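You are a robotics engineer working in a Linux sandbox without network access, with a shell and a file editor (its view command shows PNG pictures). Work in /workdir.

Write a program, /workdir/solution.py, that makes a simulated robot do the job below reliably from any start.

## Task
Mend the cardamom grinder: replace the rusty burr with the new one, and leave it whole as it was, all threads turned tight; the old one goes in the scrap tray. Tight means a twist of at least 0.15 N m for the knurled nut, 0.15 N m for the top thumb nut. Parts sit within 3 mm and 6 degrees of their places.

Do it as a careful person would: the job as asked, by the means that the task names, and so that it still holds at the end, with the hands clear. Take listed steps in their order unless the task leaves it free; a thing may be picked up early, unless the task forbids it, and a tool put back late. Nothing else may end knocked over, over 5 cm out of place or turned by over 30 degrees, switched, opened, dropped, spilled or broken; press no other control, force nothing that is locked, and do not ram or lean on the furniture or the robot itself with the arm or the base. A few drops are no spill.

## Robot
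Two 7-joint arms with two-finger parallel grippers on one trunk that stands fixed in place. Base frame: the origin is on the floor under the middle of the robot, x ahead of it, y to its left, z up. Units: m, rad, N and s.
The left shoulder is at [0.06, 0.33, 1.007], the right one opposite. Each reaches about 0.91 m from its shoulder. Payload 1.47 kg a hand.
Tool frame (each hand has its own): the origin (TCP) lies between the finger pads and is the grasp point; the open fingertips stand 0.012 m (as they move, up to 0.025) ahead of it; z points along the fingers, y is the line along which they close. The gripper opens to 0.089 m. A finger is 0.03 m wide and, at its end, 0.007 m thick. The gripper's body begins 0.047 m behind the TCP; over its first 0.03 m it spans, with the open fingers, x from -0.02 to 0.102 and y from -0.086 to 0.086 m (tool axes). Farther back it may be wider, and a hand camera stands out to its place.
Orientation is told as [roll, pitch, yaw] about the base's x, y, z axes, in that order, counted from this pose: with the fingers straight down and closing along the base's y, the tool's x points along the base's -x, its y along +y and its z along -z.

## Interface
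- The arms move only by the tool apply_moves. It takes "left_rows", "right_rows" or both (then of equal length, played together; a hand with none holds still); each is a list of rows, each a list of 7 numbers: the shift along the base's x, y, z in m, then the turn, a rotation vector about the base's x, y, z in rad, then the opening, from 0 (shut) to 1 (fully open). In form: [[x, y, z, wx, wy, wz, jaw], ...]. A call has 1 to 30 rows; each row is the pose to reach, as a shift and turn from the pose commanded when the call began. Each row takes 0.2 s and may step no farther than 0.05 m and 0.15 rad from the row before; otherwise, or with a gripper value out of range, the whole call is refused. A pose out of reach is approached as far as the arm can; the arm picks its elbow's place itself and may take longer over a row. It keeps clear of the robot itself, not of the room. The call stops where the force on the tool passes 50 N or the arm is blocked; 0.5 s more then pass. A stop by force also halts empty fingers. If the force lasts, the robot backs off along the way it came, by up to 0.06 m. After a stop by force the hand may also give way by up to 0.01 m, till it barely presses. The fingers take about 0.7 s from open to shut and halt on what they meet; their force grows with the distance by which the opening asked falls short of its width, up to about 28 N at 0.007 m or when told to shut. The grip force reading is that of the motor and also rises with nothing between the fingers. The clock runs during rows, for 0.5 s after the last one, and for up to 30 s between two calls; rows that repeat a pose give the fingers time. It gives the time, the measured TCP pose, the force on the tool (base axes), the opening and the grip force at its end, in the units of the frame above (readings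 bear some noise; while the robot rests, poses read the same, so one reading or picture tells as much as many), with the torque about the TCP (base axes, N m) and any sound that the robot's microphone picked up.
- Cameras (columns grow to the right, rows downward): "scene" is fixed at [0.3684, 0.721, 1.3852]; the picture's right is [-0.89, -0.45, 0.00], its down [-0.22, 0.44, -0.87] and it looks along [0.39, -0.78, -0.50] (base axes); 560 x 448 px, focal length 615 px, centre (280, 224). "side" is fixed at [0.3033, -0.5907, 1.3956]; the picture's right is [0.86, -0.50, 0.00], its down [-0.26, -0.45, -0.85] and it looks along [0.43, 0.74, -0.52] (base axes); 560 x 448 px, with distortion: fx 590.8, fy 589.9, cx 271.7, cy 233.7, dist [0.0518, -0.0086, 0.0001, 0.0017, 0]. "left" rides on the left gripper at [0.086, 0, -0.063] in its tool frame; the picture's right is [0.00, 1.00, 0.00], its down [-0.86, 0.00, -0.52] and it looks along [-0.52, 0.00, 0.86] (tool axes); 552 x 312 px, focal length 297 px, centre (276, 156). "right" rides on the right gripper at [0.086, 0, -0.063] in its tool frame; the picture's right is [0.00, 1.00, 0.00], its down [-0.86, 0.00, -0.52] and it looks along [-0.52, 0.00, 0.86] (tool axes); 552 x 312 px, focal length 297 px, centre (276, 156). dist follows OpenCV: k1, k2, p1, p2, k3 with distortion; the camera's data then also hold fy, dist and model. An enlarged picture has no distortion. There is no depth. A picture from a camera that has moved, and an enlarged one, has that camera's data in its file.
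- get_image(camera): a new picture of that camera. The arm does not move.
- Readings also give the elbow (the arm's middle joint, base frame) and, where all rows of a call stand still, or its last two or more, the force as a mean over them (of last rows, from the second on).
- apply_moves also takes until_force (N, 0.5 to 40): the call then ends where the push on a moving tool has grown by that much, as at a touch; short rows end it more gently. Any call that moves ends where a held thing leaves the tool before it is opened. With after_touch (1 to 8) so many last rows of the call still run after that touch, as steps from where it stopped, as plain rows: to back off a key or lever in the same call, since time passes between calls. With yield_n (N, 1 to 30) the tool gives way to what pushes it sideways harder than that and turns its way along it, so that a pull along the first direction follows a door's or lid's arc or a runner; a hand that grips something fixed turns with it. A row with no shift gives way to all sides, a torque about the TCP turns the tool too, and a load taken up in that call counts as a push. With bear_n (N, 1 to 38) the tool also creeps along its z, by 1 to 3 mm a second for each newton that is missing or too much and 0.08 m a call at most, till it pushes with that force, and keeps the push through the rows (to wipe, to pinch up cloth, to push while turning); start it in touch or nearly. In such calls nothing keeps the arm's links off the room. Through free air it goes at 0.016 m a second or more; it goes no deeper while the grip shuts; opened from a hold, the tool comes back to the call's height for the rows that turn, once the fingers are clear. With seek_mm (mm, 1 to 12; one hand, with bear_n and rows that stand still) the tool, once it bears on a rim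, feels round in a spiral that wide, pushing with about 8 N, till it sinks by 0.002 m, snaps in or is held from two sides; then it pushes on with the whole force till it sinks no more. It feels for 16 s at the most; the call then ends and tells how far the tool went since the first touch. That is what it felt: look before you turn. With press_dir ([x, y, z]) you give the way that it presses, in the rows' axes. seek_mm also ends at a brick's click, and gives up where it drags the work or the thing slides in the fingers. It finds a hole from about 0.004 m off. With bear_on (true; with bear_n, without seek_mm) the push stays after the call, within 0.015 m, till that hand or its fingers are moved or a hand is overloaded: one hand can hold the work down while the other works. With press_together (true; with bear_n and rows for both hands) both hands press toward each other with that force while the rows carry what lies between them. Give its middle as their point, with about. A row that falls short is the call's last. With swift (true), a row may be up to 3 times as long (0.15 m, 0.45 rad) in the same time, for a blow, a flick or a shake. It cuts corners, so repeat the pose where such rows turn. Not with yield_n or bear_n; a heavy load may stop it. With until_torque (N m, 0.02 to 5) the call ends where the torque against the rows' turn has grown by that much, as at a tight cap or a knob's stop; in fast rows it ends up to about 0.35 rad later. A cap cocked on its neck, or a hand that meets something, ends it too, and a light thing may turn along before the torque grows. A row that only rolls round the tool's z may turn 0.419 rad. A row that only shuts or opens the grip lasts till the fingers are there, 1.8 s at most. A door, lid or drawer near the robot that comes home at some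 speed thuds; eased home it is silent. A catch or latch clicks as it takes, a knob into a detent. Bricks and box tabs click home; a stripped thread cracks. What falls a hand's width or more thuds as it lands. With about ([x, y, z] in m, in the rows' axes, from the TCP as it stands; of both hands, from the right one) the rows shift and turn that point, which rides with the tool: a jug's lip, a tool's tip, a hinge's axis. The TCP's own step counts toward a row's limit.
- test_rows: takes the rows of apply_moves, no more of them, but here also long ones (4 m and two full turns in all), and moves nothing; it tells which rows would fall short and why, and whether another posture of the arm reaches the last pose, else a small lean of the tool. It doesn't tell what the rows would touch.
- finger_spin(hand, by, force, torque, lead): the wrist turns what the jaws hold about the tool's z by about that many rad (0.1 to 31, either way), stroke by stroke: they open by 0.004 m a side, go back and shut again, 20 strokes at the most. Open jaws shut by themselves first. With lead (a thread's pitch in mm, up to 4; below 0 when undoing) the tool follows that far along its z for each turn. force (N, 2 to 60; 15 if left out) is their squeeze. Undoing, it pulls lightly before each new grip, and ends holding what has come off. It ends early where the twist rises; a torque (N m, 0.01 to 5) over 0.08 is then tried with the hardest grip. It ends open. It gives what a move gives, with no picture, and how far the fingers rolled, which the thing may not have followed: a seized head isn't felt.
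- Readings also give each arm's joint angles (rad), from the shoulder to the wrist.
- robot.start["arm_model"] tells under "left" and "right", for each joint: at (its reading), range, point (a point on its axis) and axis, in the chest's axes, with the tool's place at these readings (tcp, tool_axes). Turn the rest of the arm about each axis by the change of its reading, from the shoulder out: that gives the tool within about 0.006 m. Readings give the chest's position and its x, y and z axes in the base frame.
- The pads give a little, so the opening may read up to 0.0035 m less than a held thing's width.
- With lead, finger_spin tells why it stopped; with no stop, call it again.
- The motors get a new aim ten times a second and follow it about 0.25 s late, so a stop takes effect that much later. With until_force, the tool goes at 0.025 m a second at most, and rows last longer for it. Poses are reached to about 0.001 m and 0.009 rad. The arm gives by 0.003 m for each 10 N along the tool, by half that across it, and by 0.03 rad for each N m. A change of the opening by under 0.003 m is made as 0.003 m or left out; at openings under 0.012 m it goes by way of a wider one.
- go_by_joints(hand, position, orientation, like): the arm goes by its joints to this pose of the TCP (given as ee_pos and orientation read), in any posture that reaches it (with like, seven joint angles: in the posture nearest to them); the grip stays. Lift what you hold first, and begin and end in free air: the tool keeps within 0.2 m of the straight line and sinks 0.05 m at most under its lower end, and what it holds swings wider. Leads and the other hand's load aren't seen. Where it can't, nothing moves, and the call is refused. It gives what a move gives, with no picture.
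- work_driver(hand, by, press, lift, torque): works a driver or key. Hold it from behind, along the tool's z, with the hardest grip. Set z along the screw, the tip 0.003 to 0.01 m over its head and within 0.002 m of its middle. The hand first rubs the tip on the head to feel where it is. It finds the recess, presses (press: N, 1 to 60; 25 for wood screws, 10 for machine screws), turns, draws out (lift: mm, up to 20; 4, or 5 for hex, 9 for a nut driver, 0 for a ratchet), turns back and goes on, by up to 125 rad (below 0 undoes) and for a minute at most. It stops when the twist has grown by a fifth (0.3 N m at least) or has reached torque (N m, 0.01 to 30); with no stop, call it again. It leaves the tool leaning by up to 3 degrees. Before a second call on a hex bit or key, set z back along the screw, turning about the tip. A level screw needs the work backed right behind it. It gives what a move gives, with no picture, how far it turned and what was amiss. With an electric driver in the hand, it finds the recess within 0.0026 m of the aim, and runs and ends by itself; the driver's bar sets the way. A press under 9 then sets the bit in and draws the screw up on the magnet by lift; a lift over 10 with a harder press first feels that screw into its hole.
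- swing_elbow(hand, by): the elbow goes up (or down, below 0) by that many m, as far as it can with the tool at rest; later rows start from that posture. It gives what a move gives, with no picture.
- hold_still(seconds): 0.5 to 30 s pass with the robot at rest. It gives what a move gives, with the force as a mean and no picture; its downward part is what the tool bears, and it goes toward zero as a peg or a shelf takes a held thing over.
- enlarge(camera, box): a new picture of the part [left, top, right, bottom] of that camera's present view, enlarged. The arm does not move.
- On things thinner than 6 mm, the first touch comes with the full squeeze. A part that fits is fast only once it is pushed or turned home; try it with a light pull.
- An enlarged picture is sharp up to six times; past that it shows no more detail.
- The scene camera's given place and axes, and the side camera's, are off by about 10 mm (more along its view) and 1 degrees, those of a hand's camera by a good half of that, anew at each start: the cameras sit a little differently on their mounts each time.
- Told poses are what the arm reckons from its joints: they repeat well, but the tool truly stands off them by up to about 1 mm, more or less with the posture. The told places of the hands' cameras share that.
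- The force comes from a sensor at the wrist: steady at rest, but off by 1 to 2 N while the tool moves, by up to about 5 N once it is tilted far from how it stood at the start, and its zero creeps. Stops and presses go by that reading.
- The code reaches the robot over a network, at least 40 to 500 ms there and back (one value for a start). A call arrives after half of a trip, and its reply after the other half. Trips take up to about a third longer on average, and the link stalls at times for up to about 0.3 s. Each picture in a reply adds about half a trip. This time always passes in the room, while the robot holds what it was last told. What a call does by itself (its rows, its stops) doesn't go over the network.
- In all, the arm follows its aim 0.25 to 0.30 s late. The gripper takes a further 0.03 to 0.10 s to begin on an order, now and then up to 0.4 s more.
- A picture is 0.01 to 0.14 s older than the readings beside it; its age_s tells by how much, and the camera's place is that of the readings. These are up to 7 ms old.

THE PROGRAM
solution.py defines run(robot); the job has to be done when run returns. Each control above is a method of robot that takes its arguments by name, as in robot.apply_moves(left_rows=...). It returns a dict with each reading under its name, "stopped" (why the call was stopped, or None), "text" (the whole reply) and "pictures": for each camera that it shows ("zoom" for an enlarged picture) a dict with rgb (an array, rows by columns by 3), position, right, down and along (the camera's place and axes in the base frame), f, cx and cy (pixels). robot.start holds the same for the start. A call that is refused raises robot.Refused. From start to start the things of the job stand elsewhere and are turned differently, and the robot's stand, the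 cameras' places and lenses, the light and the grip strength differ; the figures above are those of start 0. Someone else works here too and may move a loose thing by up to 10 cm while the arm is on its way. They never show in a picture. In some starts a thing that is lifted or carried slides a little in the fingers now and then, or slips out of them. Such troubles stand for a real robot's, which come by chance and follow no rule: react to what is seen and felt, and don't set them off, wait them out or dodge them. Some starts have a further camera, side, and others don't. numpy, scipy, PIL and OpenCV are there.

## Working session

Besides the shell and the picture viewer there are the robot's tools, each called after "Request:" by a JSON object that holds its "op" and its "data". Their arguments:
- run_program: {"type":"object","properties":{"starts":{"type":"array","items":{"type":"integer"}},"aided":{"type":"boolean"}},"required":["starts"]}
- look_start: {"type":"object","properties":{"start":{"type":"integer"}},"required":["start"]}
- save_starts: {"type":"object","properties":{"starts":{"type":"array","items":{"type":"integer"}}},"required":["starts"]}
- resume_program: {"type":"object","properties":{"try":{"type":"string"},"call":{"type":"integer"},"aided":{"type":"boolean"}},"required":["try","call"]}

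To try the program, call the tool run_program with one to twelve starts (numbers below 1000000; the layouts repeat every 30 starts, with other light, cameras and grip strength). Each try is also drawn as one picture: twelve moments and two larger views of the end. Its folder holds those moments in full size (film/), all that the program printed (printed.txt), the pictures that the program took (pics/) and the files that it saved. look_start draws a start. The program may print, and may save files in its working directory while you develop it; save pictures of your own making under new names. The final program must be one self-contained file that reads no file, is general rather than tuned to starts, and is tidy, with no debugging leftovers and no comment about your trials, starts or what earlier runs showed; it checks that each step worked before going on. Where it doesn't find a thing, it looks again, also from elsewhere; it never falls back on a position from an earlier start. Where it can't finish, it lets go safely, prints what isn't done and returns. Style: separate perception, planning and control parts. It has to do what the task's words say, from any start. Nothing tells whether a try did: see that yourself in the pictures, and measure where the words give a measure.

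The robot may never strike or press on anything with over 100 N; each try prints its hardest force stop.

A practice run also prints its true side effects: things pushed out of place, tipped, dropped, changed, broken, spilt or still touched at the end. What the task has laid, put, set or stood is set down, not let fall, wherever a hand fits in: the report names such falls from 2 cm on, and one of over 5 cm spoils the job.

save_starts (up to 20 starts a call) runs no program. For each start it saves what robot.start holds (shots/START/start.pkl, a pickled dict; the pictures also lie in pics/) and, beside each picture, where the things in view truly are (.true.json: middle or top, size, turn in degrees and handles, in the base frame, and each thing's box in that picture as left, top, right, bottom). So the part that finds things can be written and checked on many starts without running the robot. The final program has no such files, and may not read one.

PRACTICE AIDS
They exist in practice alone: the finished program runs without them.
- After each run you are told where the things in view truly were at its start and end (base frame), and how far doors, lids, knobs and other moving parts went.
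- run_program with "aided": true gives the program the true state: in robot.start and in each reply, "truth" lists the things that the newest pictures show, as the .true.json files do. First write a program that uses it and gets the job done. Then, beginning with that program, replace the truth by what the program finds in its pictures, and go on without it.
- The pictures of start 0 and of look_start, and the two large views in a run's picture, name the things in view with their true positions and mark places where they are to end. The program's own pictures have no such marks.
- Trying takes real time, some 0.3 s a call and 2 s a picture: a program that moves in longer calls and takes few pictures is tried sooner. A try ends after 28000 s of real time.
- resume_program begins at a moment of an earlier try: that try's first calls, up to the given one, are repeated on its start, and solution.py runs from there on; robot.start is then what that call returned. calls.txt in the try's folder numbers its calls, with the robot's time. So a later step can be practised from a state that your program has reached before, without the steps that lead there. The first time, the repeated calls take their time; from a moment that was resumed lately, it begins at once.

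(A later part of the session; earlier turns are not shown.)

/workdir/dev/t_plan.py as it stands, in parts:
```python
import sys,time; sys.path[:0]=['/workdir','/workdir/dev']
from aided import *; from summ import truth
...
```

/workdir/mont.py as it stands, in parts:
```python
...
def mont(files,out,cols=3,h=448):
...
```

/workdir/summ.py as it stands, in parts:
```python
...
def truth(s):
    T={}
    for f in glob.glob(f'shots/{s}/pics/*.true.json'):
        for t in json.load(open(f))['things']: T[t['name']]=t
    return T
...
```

```bash
cd /workdir
sed -n '/^pick clearance new/,$p' runs/010_start12/log.txt | sed -e 's/ q7=[-0-9.]*//' -e 's/p=\[[^ ]* *[^ ]* *\([^ ]*\) *\]/z=\1/' -e 's/ e=\[[^]]*\]//' -e 's/stopped in row/st/' -e 's/(left hand): the//' | grep -v -e '^up' -e '^near' -e '^pick c' | cut -c1-175 | sed -e 's/\[0.69[0-9], 0.17[0-9], /[/' | head -70; echo; sed -n '/^pick clearance knurled/,/^LOST/p' runs/010_start0/log.txt | sed -e 's/ q7=[-0-9.]*//' -e 's/ e=\[[^]]*\]//'  | tail -22| cut -c1-230
```

```text
picked   t=238.1 z=0.786 F=[-0.3 -0.1  0.1] Mz=-0.02 w=0.0176 new burr [0.746, 0.028, 0.753] y100.0 t0 rel [-16.2   0.2  29.2] B[0.692, 0.173]-62.0 
over     t=243.2 z=0.957 F=[ 0.2  0.1 -1. ] Mz=-0.03 w=0.0176 new burr [0.923] y41.0 t0 rel [-16.7  -0.4  30.1] B[0.692, 0.173]-62.0 
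push     t=248.3 z=0.8541 F=[0.  0.  0.7] Mz=0.01 w=0.0176 new burr [0.82] y42.0 t0 rel [-16.8  -0.3  30.1] B[0.692, 0.173]-62.0 ['st 3  force on the tool change
fitted   t=250.6 z=0.9421 F=[0.3 0.2 0.1] Mz=-0.03 w=0.0299 new burr [0.82] y42.0 t0 rel [-70.9   0.3  99.5] B[0.692, 0.173]-62.0 
picked   t=257.2 z=0.7747 F=[0.  0.  0.1] Mz=-0.01 w=0.0451 grinding ring [0.616, 0.085, 0.748] y-43.0 t0 rel [-13.2   0.1  23.5] B[0.692, 0.173]-62.0 
over     t=261.8 z=0.9457 F=[ 0.1  0.1 -1.4] Mz=-0.04 w=0.0449 grinding ring [0.919] y-85.0 t0 rel [-13.5  -0.6  23.3] B[0.692, 0.173]-62.0 
push     t=266.9 z=0.8425 F=[ 0.4 -0.1  0.1] Mz=-0.02 w=0.0449 grinding ring [0.816] y-85.0 t0 rel [-13.3   0.4  23.2] B[0.692, 0.173]-62.0 ['st 3  force on the 
fitted   t=269.2 z=0.9418 F=[0.  0.  0.3] Mz=-0.01 w=0.0576 grinding ring [0.816] y-85.0 t0 rel [-74.1  -0.1 101.7] B[0.692, 0.173]-62.0 
MOVED grinder hopper [0.65  0.297 0.737] [0.679 0.307 0.737]
picked   t=278.4 z=0.8014 F=[0.1 0.1 0.1] Mz=0.0 w=0.02 grinder hopper [0.679, 0.307, 0.766] y-4.0 t0 rel [-0.6 -0.1 35.4] B[0.692, 0.173]-62.0 
over     t=283.6 z=0.9724 F=[-0.1  0.1 -1.7] Mz=0.0 w=0.02 grinder hopper [0.937] y-62.0 t0 rel [-0.2 -0.  35.4] B[0.692, 0.173]-62.0 
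push     t=288.3 z=0.8775 F=[-0.2  0.2 -1.6] Mz=-0.01 w=0.02 grinder hopper [0.842] y-62.0 t0 rel [-0.4 -0.3 35.5] B[0.692, 0.173]-62.0 ['st 3  force on the tool
fitted   t=290.4 z=0.9413 F=[ 0.  -0.1 -0.6] Mz=-0.01 w=0.0323 grinder hopper [0.842] y-62.0 t0 rel [-0.2 -1.1 99.3] B[0.692, 0.173]-62.0 
picked   t=296.7 z=0.7622 F=[-0.4  0.1  0.1] Mz=0.0 w=0.0317 knurled nut [0.731, 0.31, 0.742] y-74.0 t0 rel [ 0.8  0.3 20.2] B[0.692, 0.173]-62.0 
over     t=301.3 z=0.9333 F=[-0.1  0.  -0.7] Mz=0.0 w=0.0317 knurled nut [0.913] y-35.0 t0 rel [ 0.1 -0.3 20.3] B[0.692, 0.173]-62.0 
push     t=303.4 z=0.9034 F=[0.1 0.  0.4] Mz=0.0 w=0.0317 knurled nut [0.883] y-35.0 t0 rel [ 0.6  0.3 20.4] B[0.692, 0.173]-62.0 ['st 1  force on the tool chang
press    t=304.2 z=0.9034 F=[-0.1 -0.1  0.3] Mz=0.01 w=0.0317 knurled nut [0.883] y-35.0 t0 rel [ 0.6  0.3 20.4] B[0.692, 0.173]-62.0 
screw    t=306.6 z=0.9028 F=[1.3 1.8 2.3] Mz=0.01 w=0.0317 knurled nut [0.883] y161.0 t0 rel [ 0.8  0.1 19.8] B[0.692, 0.173]-62.0 
screw    t=317.0 z=0.9014 F=[-0.4  0.3 -0.1] Mz=-0.01 w=0.0317 knurled nut [0.882] y-166.0 t0 rel [-0.2  0.1 19.4] B[0.692, 0.173]-62.0 
screw    t=326.6 z=0.9 F=[-0.3  2.1  0.1] Mz=-0.02 w=0.0332 knurled nut [0.88] y-132.0 t0 rel [ 0.3  0.2 20. ] B[0.692, 0.173]-62.0 
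screw    t=334.6 z=0.899 F=[ 0.1  0.1 -0.1] Mz=0.03 w=0.0341 knurled nut [0.879] y-99.0 t0 rel [ 0.1 -0.3 20. ] B[0.692, 0.173]-62.0 
screw    t=343.8 z=0.898 F=[-0.2 -0.1 -0.2] Mz=0.02 w=0.0332 knurled nut [0.878] y-66.0 t0 rel [ 0.3 -0.1 20. ] B[0.692, 0.173]-62.0 
screw    t=354.8 z=0.8963 F=[-3.6  1.1  0.4] Mz=0.01 w=0.0317 knurled nut [0.877] y-32.0 t0 rel [-0.5  0.  19.3] B[0.692, 0.173]-62.0 
screw    t=367.5 z=0.8947 F=[ 0.  -0.1 -1.9] Mz=-0.03 w=0.0332 knurled nut [0.876] y1.0 t0 rel [-0.4  0.1 18.7] B[0.692, 0.173]-62.0 
screw    t=374.7 z=0.8969 F=[ 0.4 -0.1  0.1] Mz=-0.04 w=0.0341 knurled nut [0.876] y-32.0 t0 rel [ 0.9  0.1 20.9] B[0.692, 0.173]-62.0 ['st 5  torque grew by the
tight    t=375.5 z=0.8969 F=[ 0.1 -0.3 -0.1] Mz=0.07 w=0.0341 knurled nut [0.876] y-33.0 t0 rel [ 0.9  0.  20.9] B[0.692, 0.173]-62.0 
tight    t=376.3 z=0.8969 F=[-0.2 -0.3  0.4] Mz=0.08 w=0.0341 knurled nut [0.876] y-35.0 t0 rel [ 0.9  0.1 20.9] B[0.692, 0.173]-62.0 
tight    t=377.1 z=0.8969 F=[-0.8 -0.1  0.9] Mz=0.17 w=0.0341 knurled nut [0.876] y-36.0 t0 rel [ 0.9  0.1 20.9] B[0.692, 0.173]-62.0 
tight    t=377.8 z=0.8969 F=[ 0.5 -0.2  0. ] Mz=0.2 w=0.0341 knurled nut [0.876] y-38.0 t0 rel [ 0.8  0.1 20.9] B[0.692, 0.173]-62.0 
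tight    t=378.6 z=0.8969 F=[ 0.1  0.  -0.2] Mz=0.16 w=0.0337 knurled nut [0.876] y-38.0 t0 rel [ 0.8  0.1 20.9] B[0.692, 0.173]-62.0 
tight    t=379.4 z=0.8969 F=[-0.5  0.   0.1] Mz=0.13 w=0.0337 knurled nut [0.876] y-38.0 t0 rel [ 0.8  0.  20.9] B[0.692, 0.173]-62.0 
tight    t=380.1 z=0.8969 F=[-0.2  0.1  0.2] Mz=0.12 w=0.0337 knurled nut [0.876] y-38.0 t0 rel [ 0.7  0.1 20.9] B[0.692, 0.173]-62.0 
tight    t=380.9 z=0.8969 F=[ 0.   0.  -0.1] Mz=0.08 w=0.0332 knurled nut [0.876] y-38.0 t0 rel [ 0.6  0.1 20.9] B[0.692, 0.173]-62.0 
tight    t=381.7 z=0.8969 F=[-0.1  0.1 -0.1] Mz=0.06 w=0.0332 knurled nut [0.876] y-38.0 t0 rel [ 0.7  0.1 20.9] B[0.692, 0.173]-62.0 
tight    t=382.4 z=0.8969 F=[ 0.1  0.2 -0.1] Mz=0.04 w=0.0328 knurled nut [0.876] y-38.0 t0 rel [ 0.7  0.  20.9] B[0.692, 0.173]-62.0 
tight    t=383.2 z=0.8969 F=[-0.2  0.1  0. ] Mz=0.01 w=0.0323 knurled nut [0.876] y-38.0 t0 rel [ 0.7  0.  20.9] B[0.692, 0.173]-62.0 
tight    t=384.0 z=0.8969 F=[ 0.   0.  -0.1] Mz=-0.06 w=0.0319 knurled nut [0.876] y-38.0 t0 rel [ 0.7  0.  20.9] B[0.692, 0.173]-62.0 
fitted   t=385.9 z=0.9441 F=[ 0.3  0.3 -0.2] Mz=-0.01 w=0.0464 knurled nut [0.876] y-38.0 t0 rel [-0.5 -0.3 68.1] B[0.692, 0.173]-62.0 
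picked   t=394.0 z=0.7661 F=[0.2 0.2 0. ] Mz=-0.01 w=0.022 grinder crank [0.794, 0.262, 0.752] y22.0 t0 rel [30.4 -0.6 14.2] B[0.692, 0.173]-62.0 
over     t=400.6 z=0.9367 F=[ 0.  -0.1 -0.6] Mz=-0.01 w=0.022 grinder crank [0.691, 0.142, 0.922] y-91.0 t0 rel [30.8  0.5 14.5] B[0.692, 0.173]-62.0 
push     t=402.6 z=0.9099 F=[0.4 0.  0.3] Mz=-0.01 w=0.022 grinder crank [0.692, 0.143, 0.896] y-91.0 t0 rel [30.2 -0.3 13.8] B[0.692, 0.173]-62.0 ['st 1  force on the tool ch
push     t=405.1 z=0.9116 F=[-0.2  0.3 -0.6] Mz=-0.01 w=0.022 grinder crank [0.692, 0.142, 0.898] y-91.0 t0 rel [31.   0.3 13.4] B[0.692, 0.173]-62.0 ['st 1  force on the tool
push     t=407.9 z=0.9094 F=[-0.3 -0.2  0.5] Mz=0.0 w=0.022 grinder crank [0.692, 0.143, 0.896] y-91.0 t0 rel [30.3  0.1 13.2] B[0.692, 0.173]-62.0 ['st 1  force on the tool c
fitted   t=410.4 z=0.9418 F=[0.1 0.1 0. ] Mz=-0.01 w=0.0341 grinder crank [0.692, 0.142, 0.894] y-90.0 t7 rel [32.2 -0.9 47.6] B[0.692, 0.173]-62.0 
picked   t=417.5 z=0.7629 F=[ 0.4 -0.2  0. ] Mz=0.0 w=0.0235 top thumb nut [0.674, 0.036, 0.747] y-174.0 t0 rel [-0.1 -0.3 15.9] B[0.692, 0.173]-62.0 
over     t=423.0 z=0.9359 F=[ 0.   0.3 -0.3] Mz=0.0 w=0.0235 top thumb nut [0.92] y-94.0 t0 rel [-0.5 -0.4 15.9] B[0.692, 0.173]-62.0 
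push     t=424.3 z=0.9249 F=[ 0.4 -0.2  0.5] Mz=0.0 w=0.0235 top thumb nut [0.909] y-94.0 t0 rel [-0.4  0.1 15.9] B[0.692, 0.173]-62.0 ['st 1  force on the tool 
press    t=425.1 z=0.9249 F=[0.5 0.  0.2] Mz=0.0 w=0.0235 top thumb nut [0.909] y-94.0 t0 rel [-0.4  0.1 15.9] B[0.692, 0.173]-62.0 
screw    t=427.4 z=0.9241 F=[-0.5 -0.5  0.4] Mz=-0.01 w=0.0235 top thumb nut [0.909] y103.0 t0 rel [-0.2  0.1 15.1] B[0.692, 0.173]-62.0 
screw    t=435.8 z=0.9225 F=[ 0.5 -0.4 -0.1] Mz=-0.03 w=0.0235 top thumb nut [0.908] y136.0 t0 rel [ 0.8  0.4 14.5] B[0.692, 0.173]-62.0 
screw    t=443.7 z=0.922 F=[ 0.  -0.2 -0.1] Mz=0.01 w=0.024 top thumb nut [0.907] y170.0 t0 rel [ 0.2  0.3 15. ] B[0.692, 0.173]-62.0 
screw    t=452.1 z=0.921 F=[-0.5 -1.  -0.2] Mz=0.02 w=0.0235 top thumb nut [0.906] y-158.0 t0 rel [ 0.6 -0.1 15. ] B[0.692, 0.173]-62.0 
screw    t=460.2 z=0.92 F=[ 0.1 -0.4  0.1] Mz=-0.03 w=0.0235 top thumb nut [0.905] y-124.0 t0 rel [ 0.7  0.1 15. ] B[0.692, 0.173]-62.0 
screw    t=471.2 z=0.9194 F=[-0.1 -0.1 -0.3] Mz=-0.03 w=0.0235 top thumb nut [0.904] y-91.0 t0 rel [ 0.4  0.2 15.4] B[0.692, 0.173]-62.0 
screw    t=482.1 z=0.9178 F=[-0.2  0.1  0. ] Mz=-0.01 w=0.024 top thumb nut [0.903] y-57.0 t0 rel [ 0.2  0.1 14.8] B[0.692, 0.173]-62.0 
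screw    t=488.1 z=0.918 F=[-0.6  0.8 -0.2] Mz=-0.08 w=0.0235 top thumb nut [0.903] y-90.0 t0 rel [ 0.1 -0.1 15. ] B[0.692, 0.173]-62.0 ['st 5  torque grew by th
tight    t=488.8 z=0.918 F=[-0.2  0.1 -0.2] Mz=0.1 w=0.0235 top thumb nut [0.903] y-92.0 t0 rel [ 0.1 -0.1 15. ] B[0.692, 0.173]-62.0 
tight    t=489.6 z=0.918 F=[ 0.  -0.1  0. ] Mz=0.12 w=0.0235 top thumb nut [0.903] y-93.0 t0 rel [ 0.1 -0.1 15. ] B[0.692, 0.173]-62.0 
tight    t=490.4 z=0.918 F=[ 0.2 -0.4  0. ] Mz=0.15 w=0.0235 top thumb nut [0.903] y-95.0 t0 rel [ 0.1 -0.1 15. ] B[0.692, 0.173]-62.0 
tight    t=491.1 z=0.918 F=[ 0.1 -0.4  0. ] Mz=0.15 w=0.0235 top thumb nut [0.903] y-97.0 t0 rel [ 0.1 -0.1 15. ] B[0.692, 0.173]-62.0 
tight    t=491.9 z=0.918 F=[-0.2  0.1 -0.1] Mz=0.16 w=0.0235 top thumb nut [0.903] y-98.0 t0 rel [ 0.  -0.1 15. ] B[0.692, 0.173]-62.0 
tight    t=492.7 z=0.918 F=[0.1 0.1 0. ] Mz=0.16 w=0.0235 top thumb nut [0.903] y-100.0 t0 rel [ 0.  -0.1 15. ] B[0.692, 0.173]-62.0 
tight    t=493.4 z=0.918 F=[-0.1  0.  -0.1] Mz=0.18 w=0.0235 top thumb nut [0.903] y-101.0 t0 rel [ 0.  -0.1 15. ] B[0.692, 0.173]-62.0 
tight    t=494.2 z=0.918 F=[-0.1 -0.2 -0.3] Mz=0.21 w=0.0235 top thumb nut [0.903] y-101.0 t0 rel [ 0.  -0.1 15. ] B[0.692, 0.173]-62.0 
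tight    t=495.0 z=0.918 F=[0.1 0.  0. ] Mz=0.18 w=0.0235 top thumb nut [0.903] y-102.0 t0 rel [ 0.  -0.1 15. ] B[0.692, 0.173]-62.0 
tight    t=495.8 z=0.918 F=[ 0.7 -0.1  0. ] Mz=0.21 w=0.0235 top thumb nut [0.903] y-102.0 t0 rel [ 0.  -0.1 15. ] B[0.692, 0.173]-62.0 
tight    t=496.6 z=0.918 F=[-0.1 -0.1  0. ] Mz=0.24 w=0.0235 top thumb nut [0.903] y-102.0 t0 rel [-0.1 -0.1 15. ] B[0.692, 0.173]-62.0 
tight    t=497.3 z=0.918 F=[ 0.2 -0.1  0. ] Mz=0.22 w=0.0235 top thumb nut [0.903] y-103.0 t0 rel [-0.1 -0.1 15. ] B[0.692, 0.173]-62.0 
fitted   t=499.2 z=0.9429 F=[0.1 0.1 0.2] Mz=0.0 w=0.0361 top thumb nut [0.903] y-103.0 t0 rel [ 0.5 -0.5 39.9] B[0.692, 0.173]-62.0 
real 1730.4114508628845

screw    t=367.7 p=[0.7285 0.1359 0.8984] F=[-1.1  0.4  0.8] Mz=-0.01 w=0.0336 knurled nut [0.728, 0.136, 0.878] y163.0 t0 rel [ 0.5 -0.  20.4] B[0.728, 0.136]-128.0 
screw    t=376.9 p=[0.7285 0.1362 0.8968] F=[-0.6  1.3  0.4] Mz=-0.01 w=0.0316 knurled nut [0.728, 0.136, 0.877] y-165.0 t0 rel [ 0.5 -0.2 19.8] B[0.728, 0.136]-128.0 
screw    t=385.0 p=[0.7278 0.1359 0.8964] F=[0.1 0.9 2.6] Mz=0.0 w=0.0316 knurled nut [0.728, 0.136, 0.876] y-120.0 t0 rel [-0.2  0.1 20.4] B[0.728, 0.136]-128.0 
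screw    t=391.1 p=[0.7281 0.136  0.8953] F=[0.3 0.9 0. ] Mz=-0.34 w=0.0316 knurled nut [0.728, 0.136, 0.876] y180.0 t0 rel [-0.1 -0.1 19.3] B[0.728, 0.136]-128.0 ['stopped in row 5 (left hand): the torque grew by the amount asked
fitted   t=393.2 p=[0.7282 0.1356 0.9421] F=[-0.4  0.3 -0.3] Mz=-0.02 w=0.0456 knurled nut [0.728, 0.136, 0.876] y180.0 t0 rel [ 0.2 -0.2 66.1] B[0.728, 0.136]-128.0 
pick clearance grinder crank 0.00919179839993074 (np.float64(0.4014257279586958), 0)
picked   t=401.1 p=[0.65   0.2603 0.764 ] F=[-0.4  0.3  0.2] Mz=-0.03 w=0.022 grinder crank [0.678, 0.273, 0.752] y24.0 t0 rel [30.7 -0.6 12.1] B[0.728, 0.136]-128.0 
up       t=402.1 p=[0.6501 0.2604 0.7841] F=[-0.2  0.5  0. ] Mz=-0.03 w=0.022 grinder crank [0.678, 0.273, 0.772] y24.0 t0 rel [30.6 -0.5 12.2] B[0.728, 0.136]-128.0 
near     t=409.2 p=[0.7362 0.1517 0.9383] F=[-0.2  0.3 -0.6] Mz=-0.03 w=0.022 grinder crank [0.708, 0.139, 0.926] y-156.0 t0 rel [30.9 -0.4 12.4] B[0.728, 0.136]-128.0 
over     t=410.4 p=[0.7089 0.1408 0.9385] F=[-0.2  0.1 -0.2] Mz=-0.02 w=0.022 grinder crank [0.68, 0.128, 0.926] y-156.0 t0 rel [31.6 -0.2 12.5] B[0.728, 0.136]-128.0 
push     t=411.9 p=[0.7092 0.1404 0.9282] F=[-0.4  0.6  0.7] Mz=-0.01 w=0.022 grinder crank [0.681, 0.128, 0.916] y-156.0 t0 rel [30.8 -0.1 12.2] B[0.728, 0.136]-128.0 ['stopped in row 1 (left hand): the force on the tool changed 
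push     t=414.8 p=[0.7099 0.1409 0.9282] F=[0.  0.5 0.9] Mz=-0.03 w=0.022 grinder crank [0.682, 0.128, 0.916] y-156.0 t0 rel [30.7 -0.7 12.2] B[0.728, 0.136]-128.0 ['stopped in row 1 (left hand): the force on the tool changed by 
push     t=417.7 p=[0.7092 0.1412 0.9282] F=[0.2 0.2 0.8] Mz=-0.03 w=0.022 grinder crank [0.681, 0.128, 0.916] y-156.0 t0 rel [31.1 -0.8 12.2] B[0.728, 0.136]-128.0 ['stopped in row 1 (left hand): the force on the tool changed by 
push     t=420.6 p=[0.7087 0.139  0.9281] F=[-0.3  0.   0.3] Mz=-0.04 w=0.022 grinder crank [0.68, 0.126, 0.916] y-156.0 t0 rel [31.5 -0.5 12.1] B[0.728, 0.136]-128.0 ['stopped in row 1 (left hand): the force on the tool changed b
push     t=423.5 p=[0.7099 0.1402 0.9282] F=[0.2 0.5 0.5] Mz=-0.02 w=0.022 grinder crank [0.681, 0.127, 0.916] y-156.0 t0 rel [31.8 -0.6 12.2] B[0.728, 0.136]-128.0 ['stopped in row 1 (left hand): the force on the tool changed by 
push     t=426.4 p=[0.7084 0.1418 0.9282] F=[-0.1  0.6  0.4] Mz=-0.02 w=0.022 grinder crank [0.68, 0.129, 0.916] y-156.0 t0 rel [31.1 -0.4 12.2] B[0.728, 0.136]-128.0 ['stopped in row 1 (left hand): the force on the tool changed b
push     t=429.2 p=[0.7087 0.1403 0.9281] F=[0.  0.4 0.2] Mz=-0.02 w=0.022 grinder crank [0.68, 0.128, 0.916] y-156.0 t0 rel [31.2  0.2 12. ] B[0.728, 0.136]-128.0 ['stopped in row 1 (left hand): the force on the tool changed by a
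push     t=432.1 p=[0.7102 0.1404 0.9282] F=[-0.2  0.7  0.4] Mz=-0.02 w=0.022 grinder crank [0.682, 0.128, 0.916] y-156.0 t1 rel [30.9 -0.1 12.1] B[0.728, 0.136]-128.0 ['stopped in row 1 (left hand): the force on the tool changed 
fitted   t=435.8 p=[0.7079 0.1413 0.9415] F=[-0.3  0.4 -0.2] Mz=-0.02 w=0.034 grinder crank [0.8, -0.015, 0.049] y-161.0 t54 rel [ -26.6 -174.7  893.4] B[0.728, 0.136]-128.0 ['heard: thud, thud']
pick clearance top thumb nut 0.019742478187524597 (np.float64(-0.10257985241829466), 0)
picked   t=445.5 p=[0.5846 0.2783 0.7634] F=[-0.1  0.5  0.2] Mz=-0.02 w=0.0 top thumb nut [0.611, 0.276, 0.747] y-170.0 t0 rel [26.5 -0.2 16.5] B[0.728, 0.136]-128.0 
LOST     t=446.4 p=[0.5835 0.2786 0.7828] F=[-0.4  0.7  0.2] Mz=-0.02 w=0.0 top thumb nut [0.611, 0.276, 0.747] y-170.0 t0 rel [27.6 -0.  35.9] B[0.728, 0.136]-128.0 
```

View /workdir/runs/010_start0/film.png

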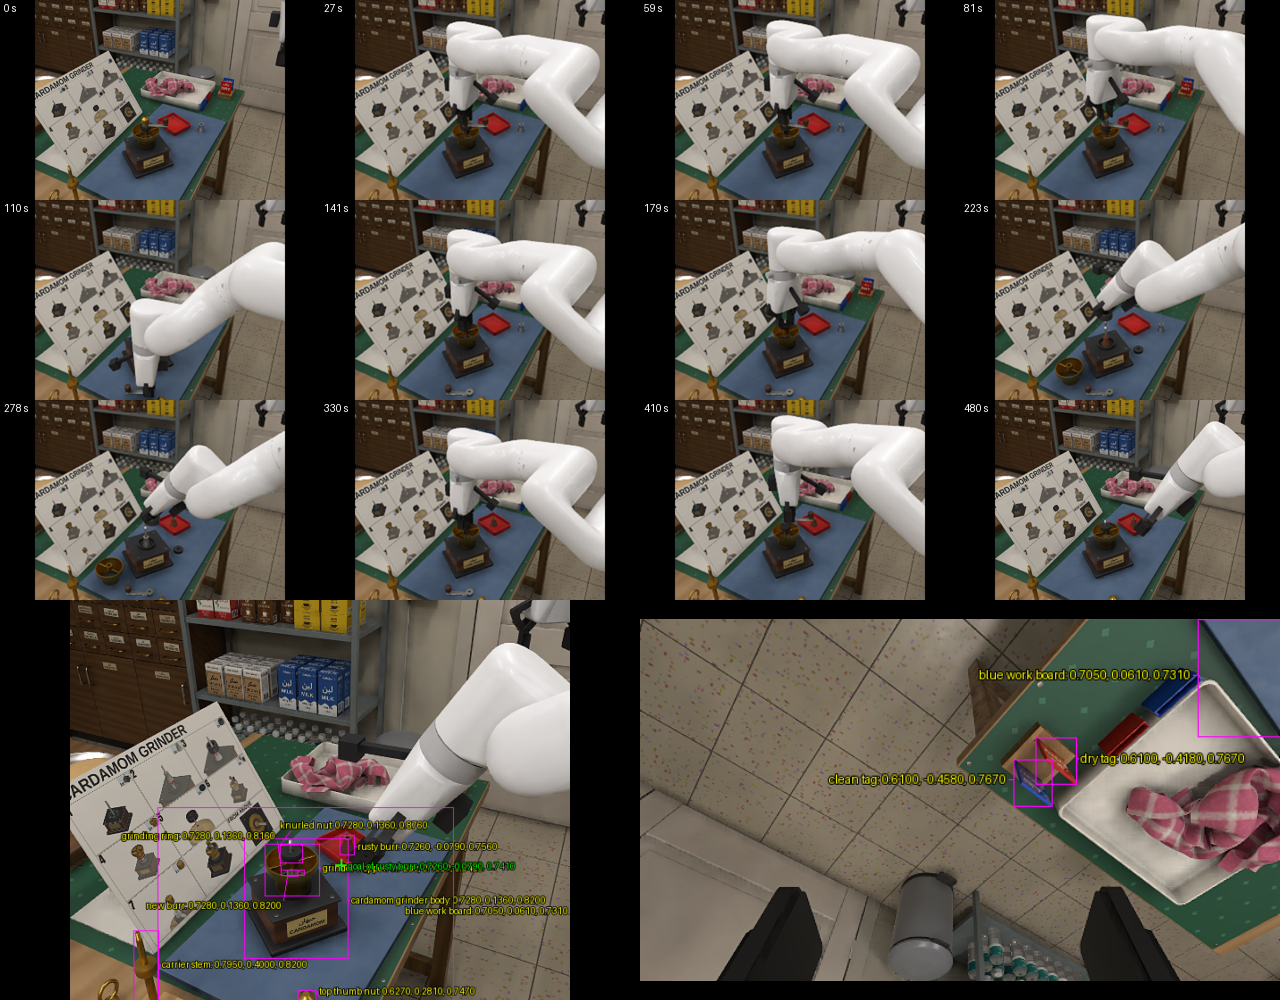

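```bash
cd /workdir
cat > dev/recs.py <<'E'
import pickle,cv2,numpy as np,glob
def load(run):
    R=pickle.load(open(f'/workdir/runs/{run}/rec.pkl','rb'))
    for r in R: r['pic']['rgb']=cv2.imdecode(r['pic']['rgb'],1)
    return R
E
python3 - <<'E'
import sys; sys.path[:0]=['/workdir','/workdir/dev']
from recs import *; from mont import mont
R=load('010_start12'); ims=[]
for i,r in enumerate(R):
    if r['tag'].split()[0] in('survey','cal','near','pick') or r['tag'] in('picked new burr','picked grinding ring','picked grinder hopper','picked knurled nut','parked rusty burr','seated rusty burr','fitted top thumb nut'):
        im=r['pic']['rgb'][:,:,::-1].copy(); cv2.putText(im,f"{i} {r['tag']}",(3,14),0,.55,(0,255,255)); ims.append(im)
mont(ims,'m.png',4,250); print(len(ims))
E
```

```text
25
```

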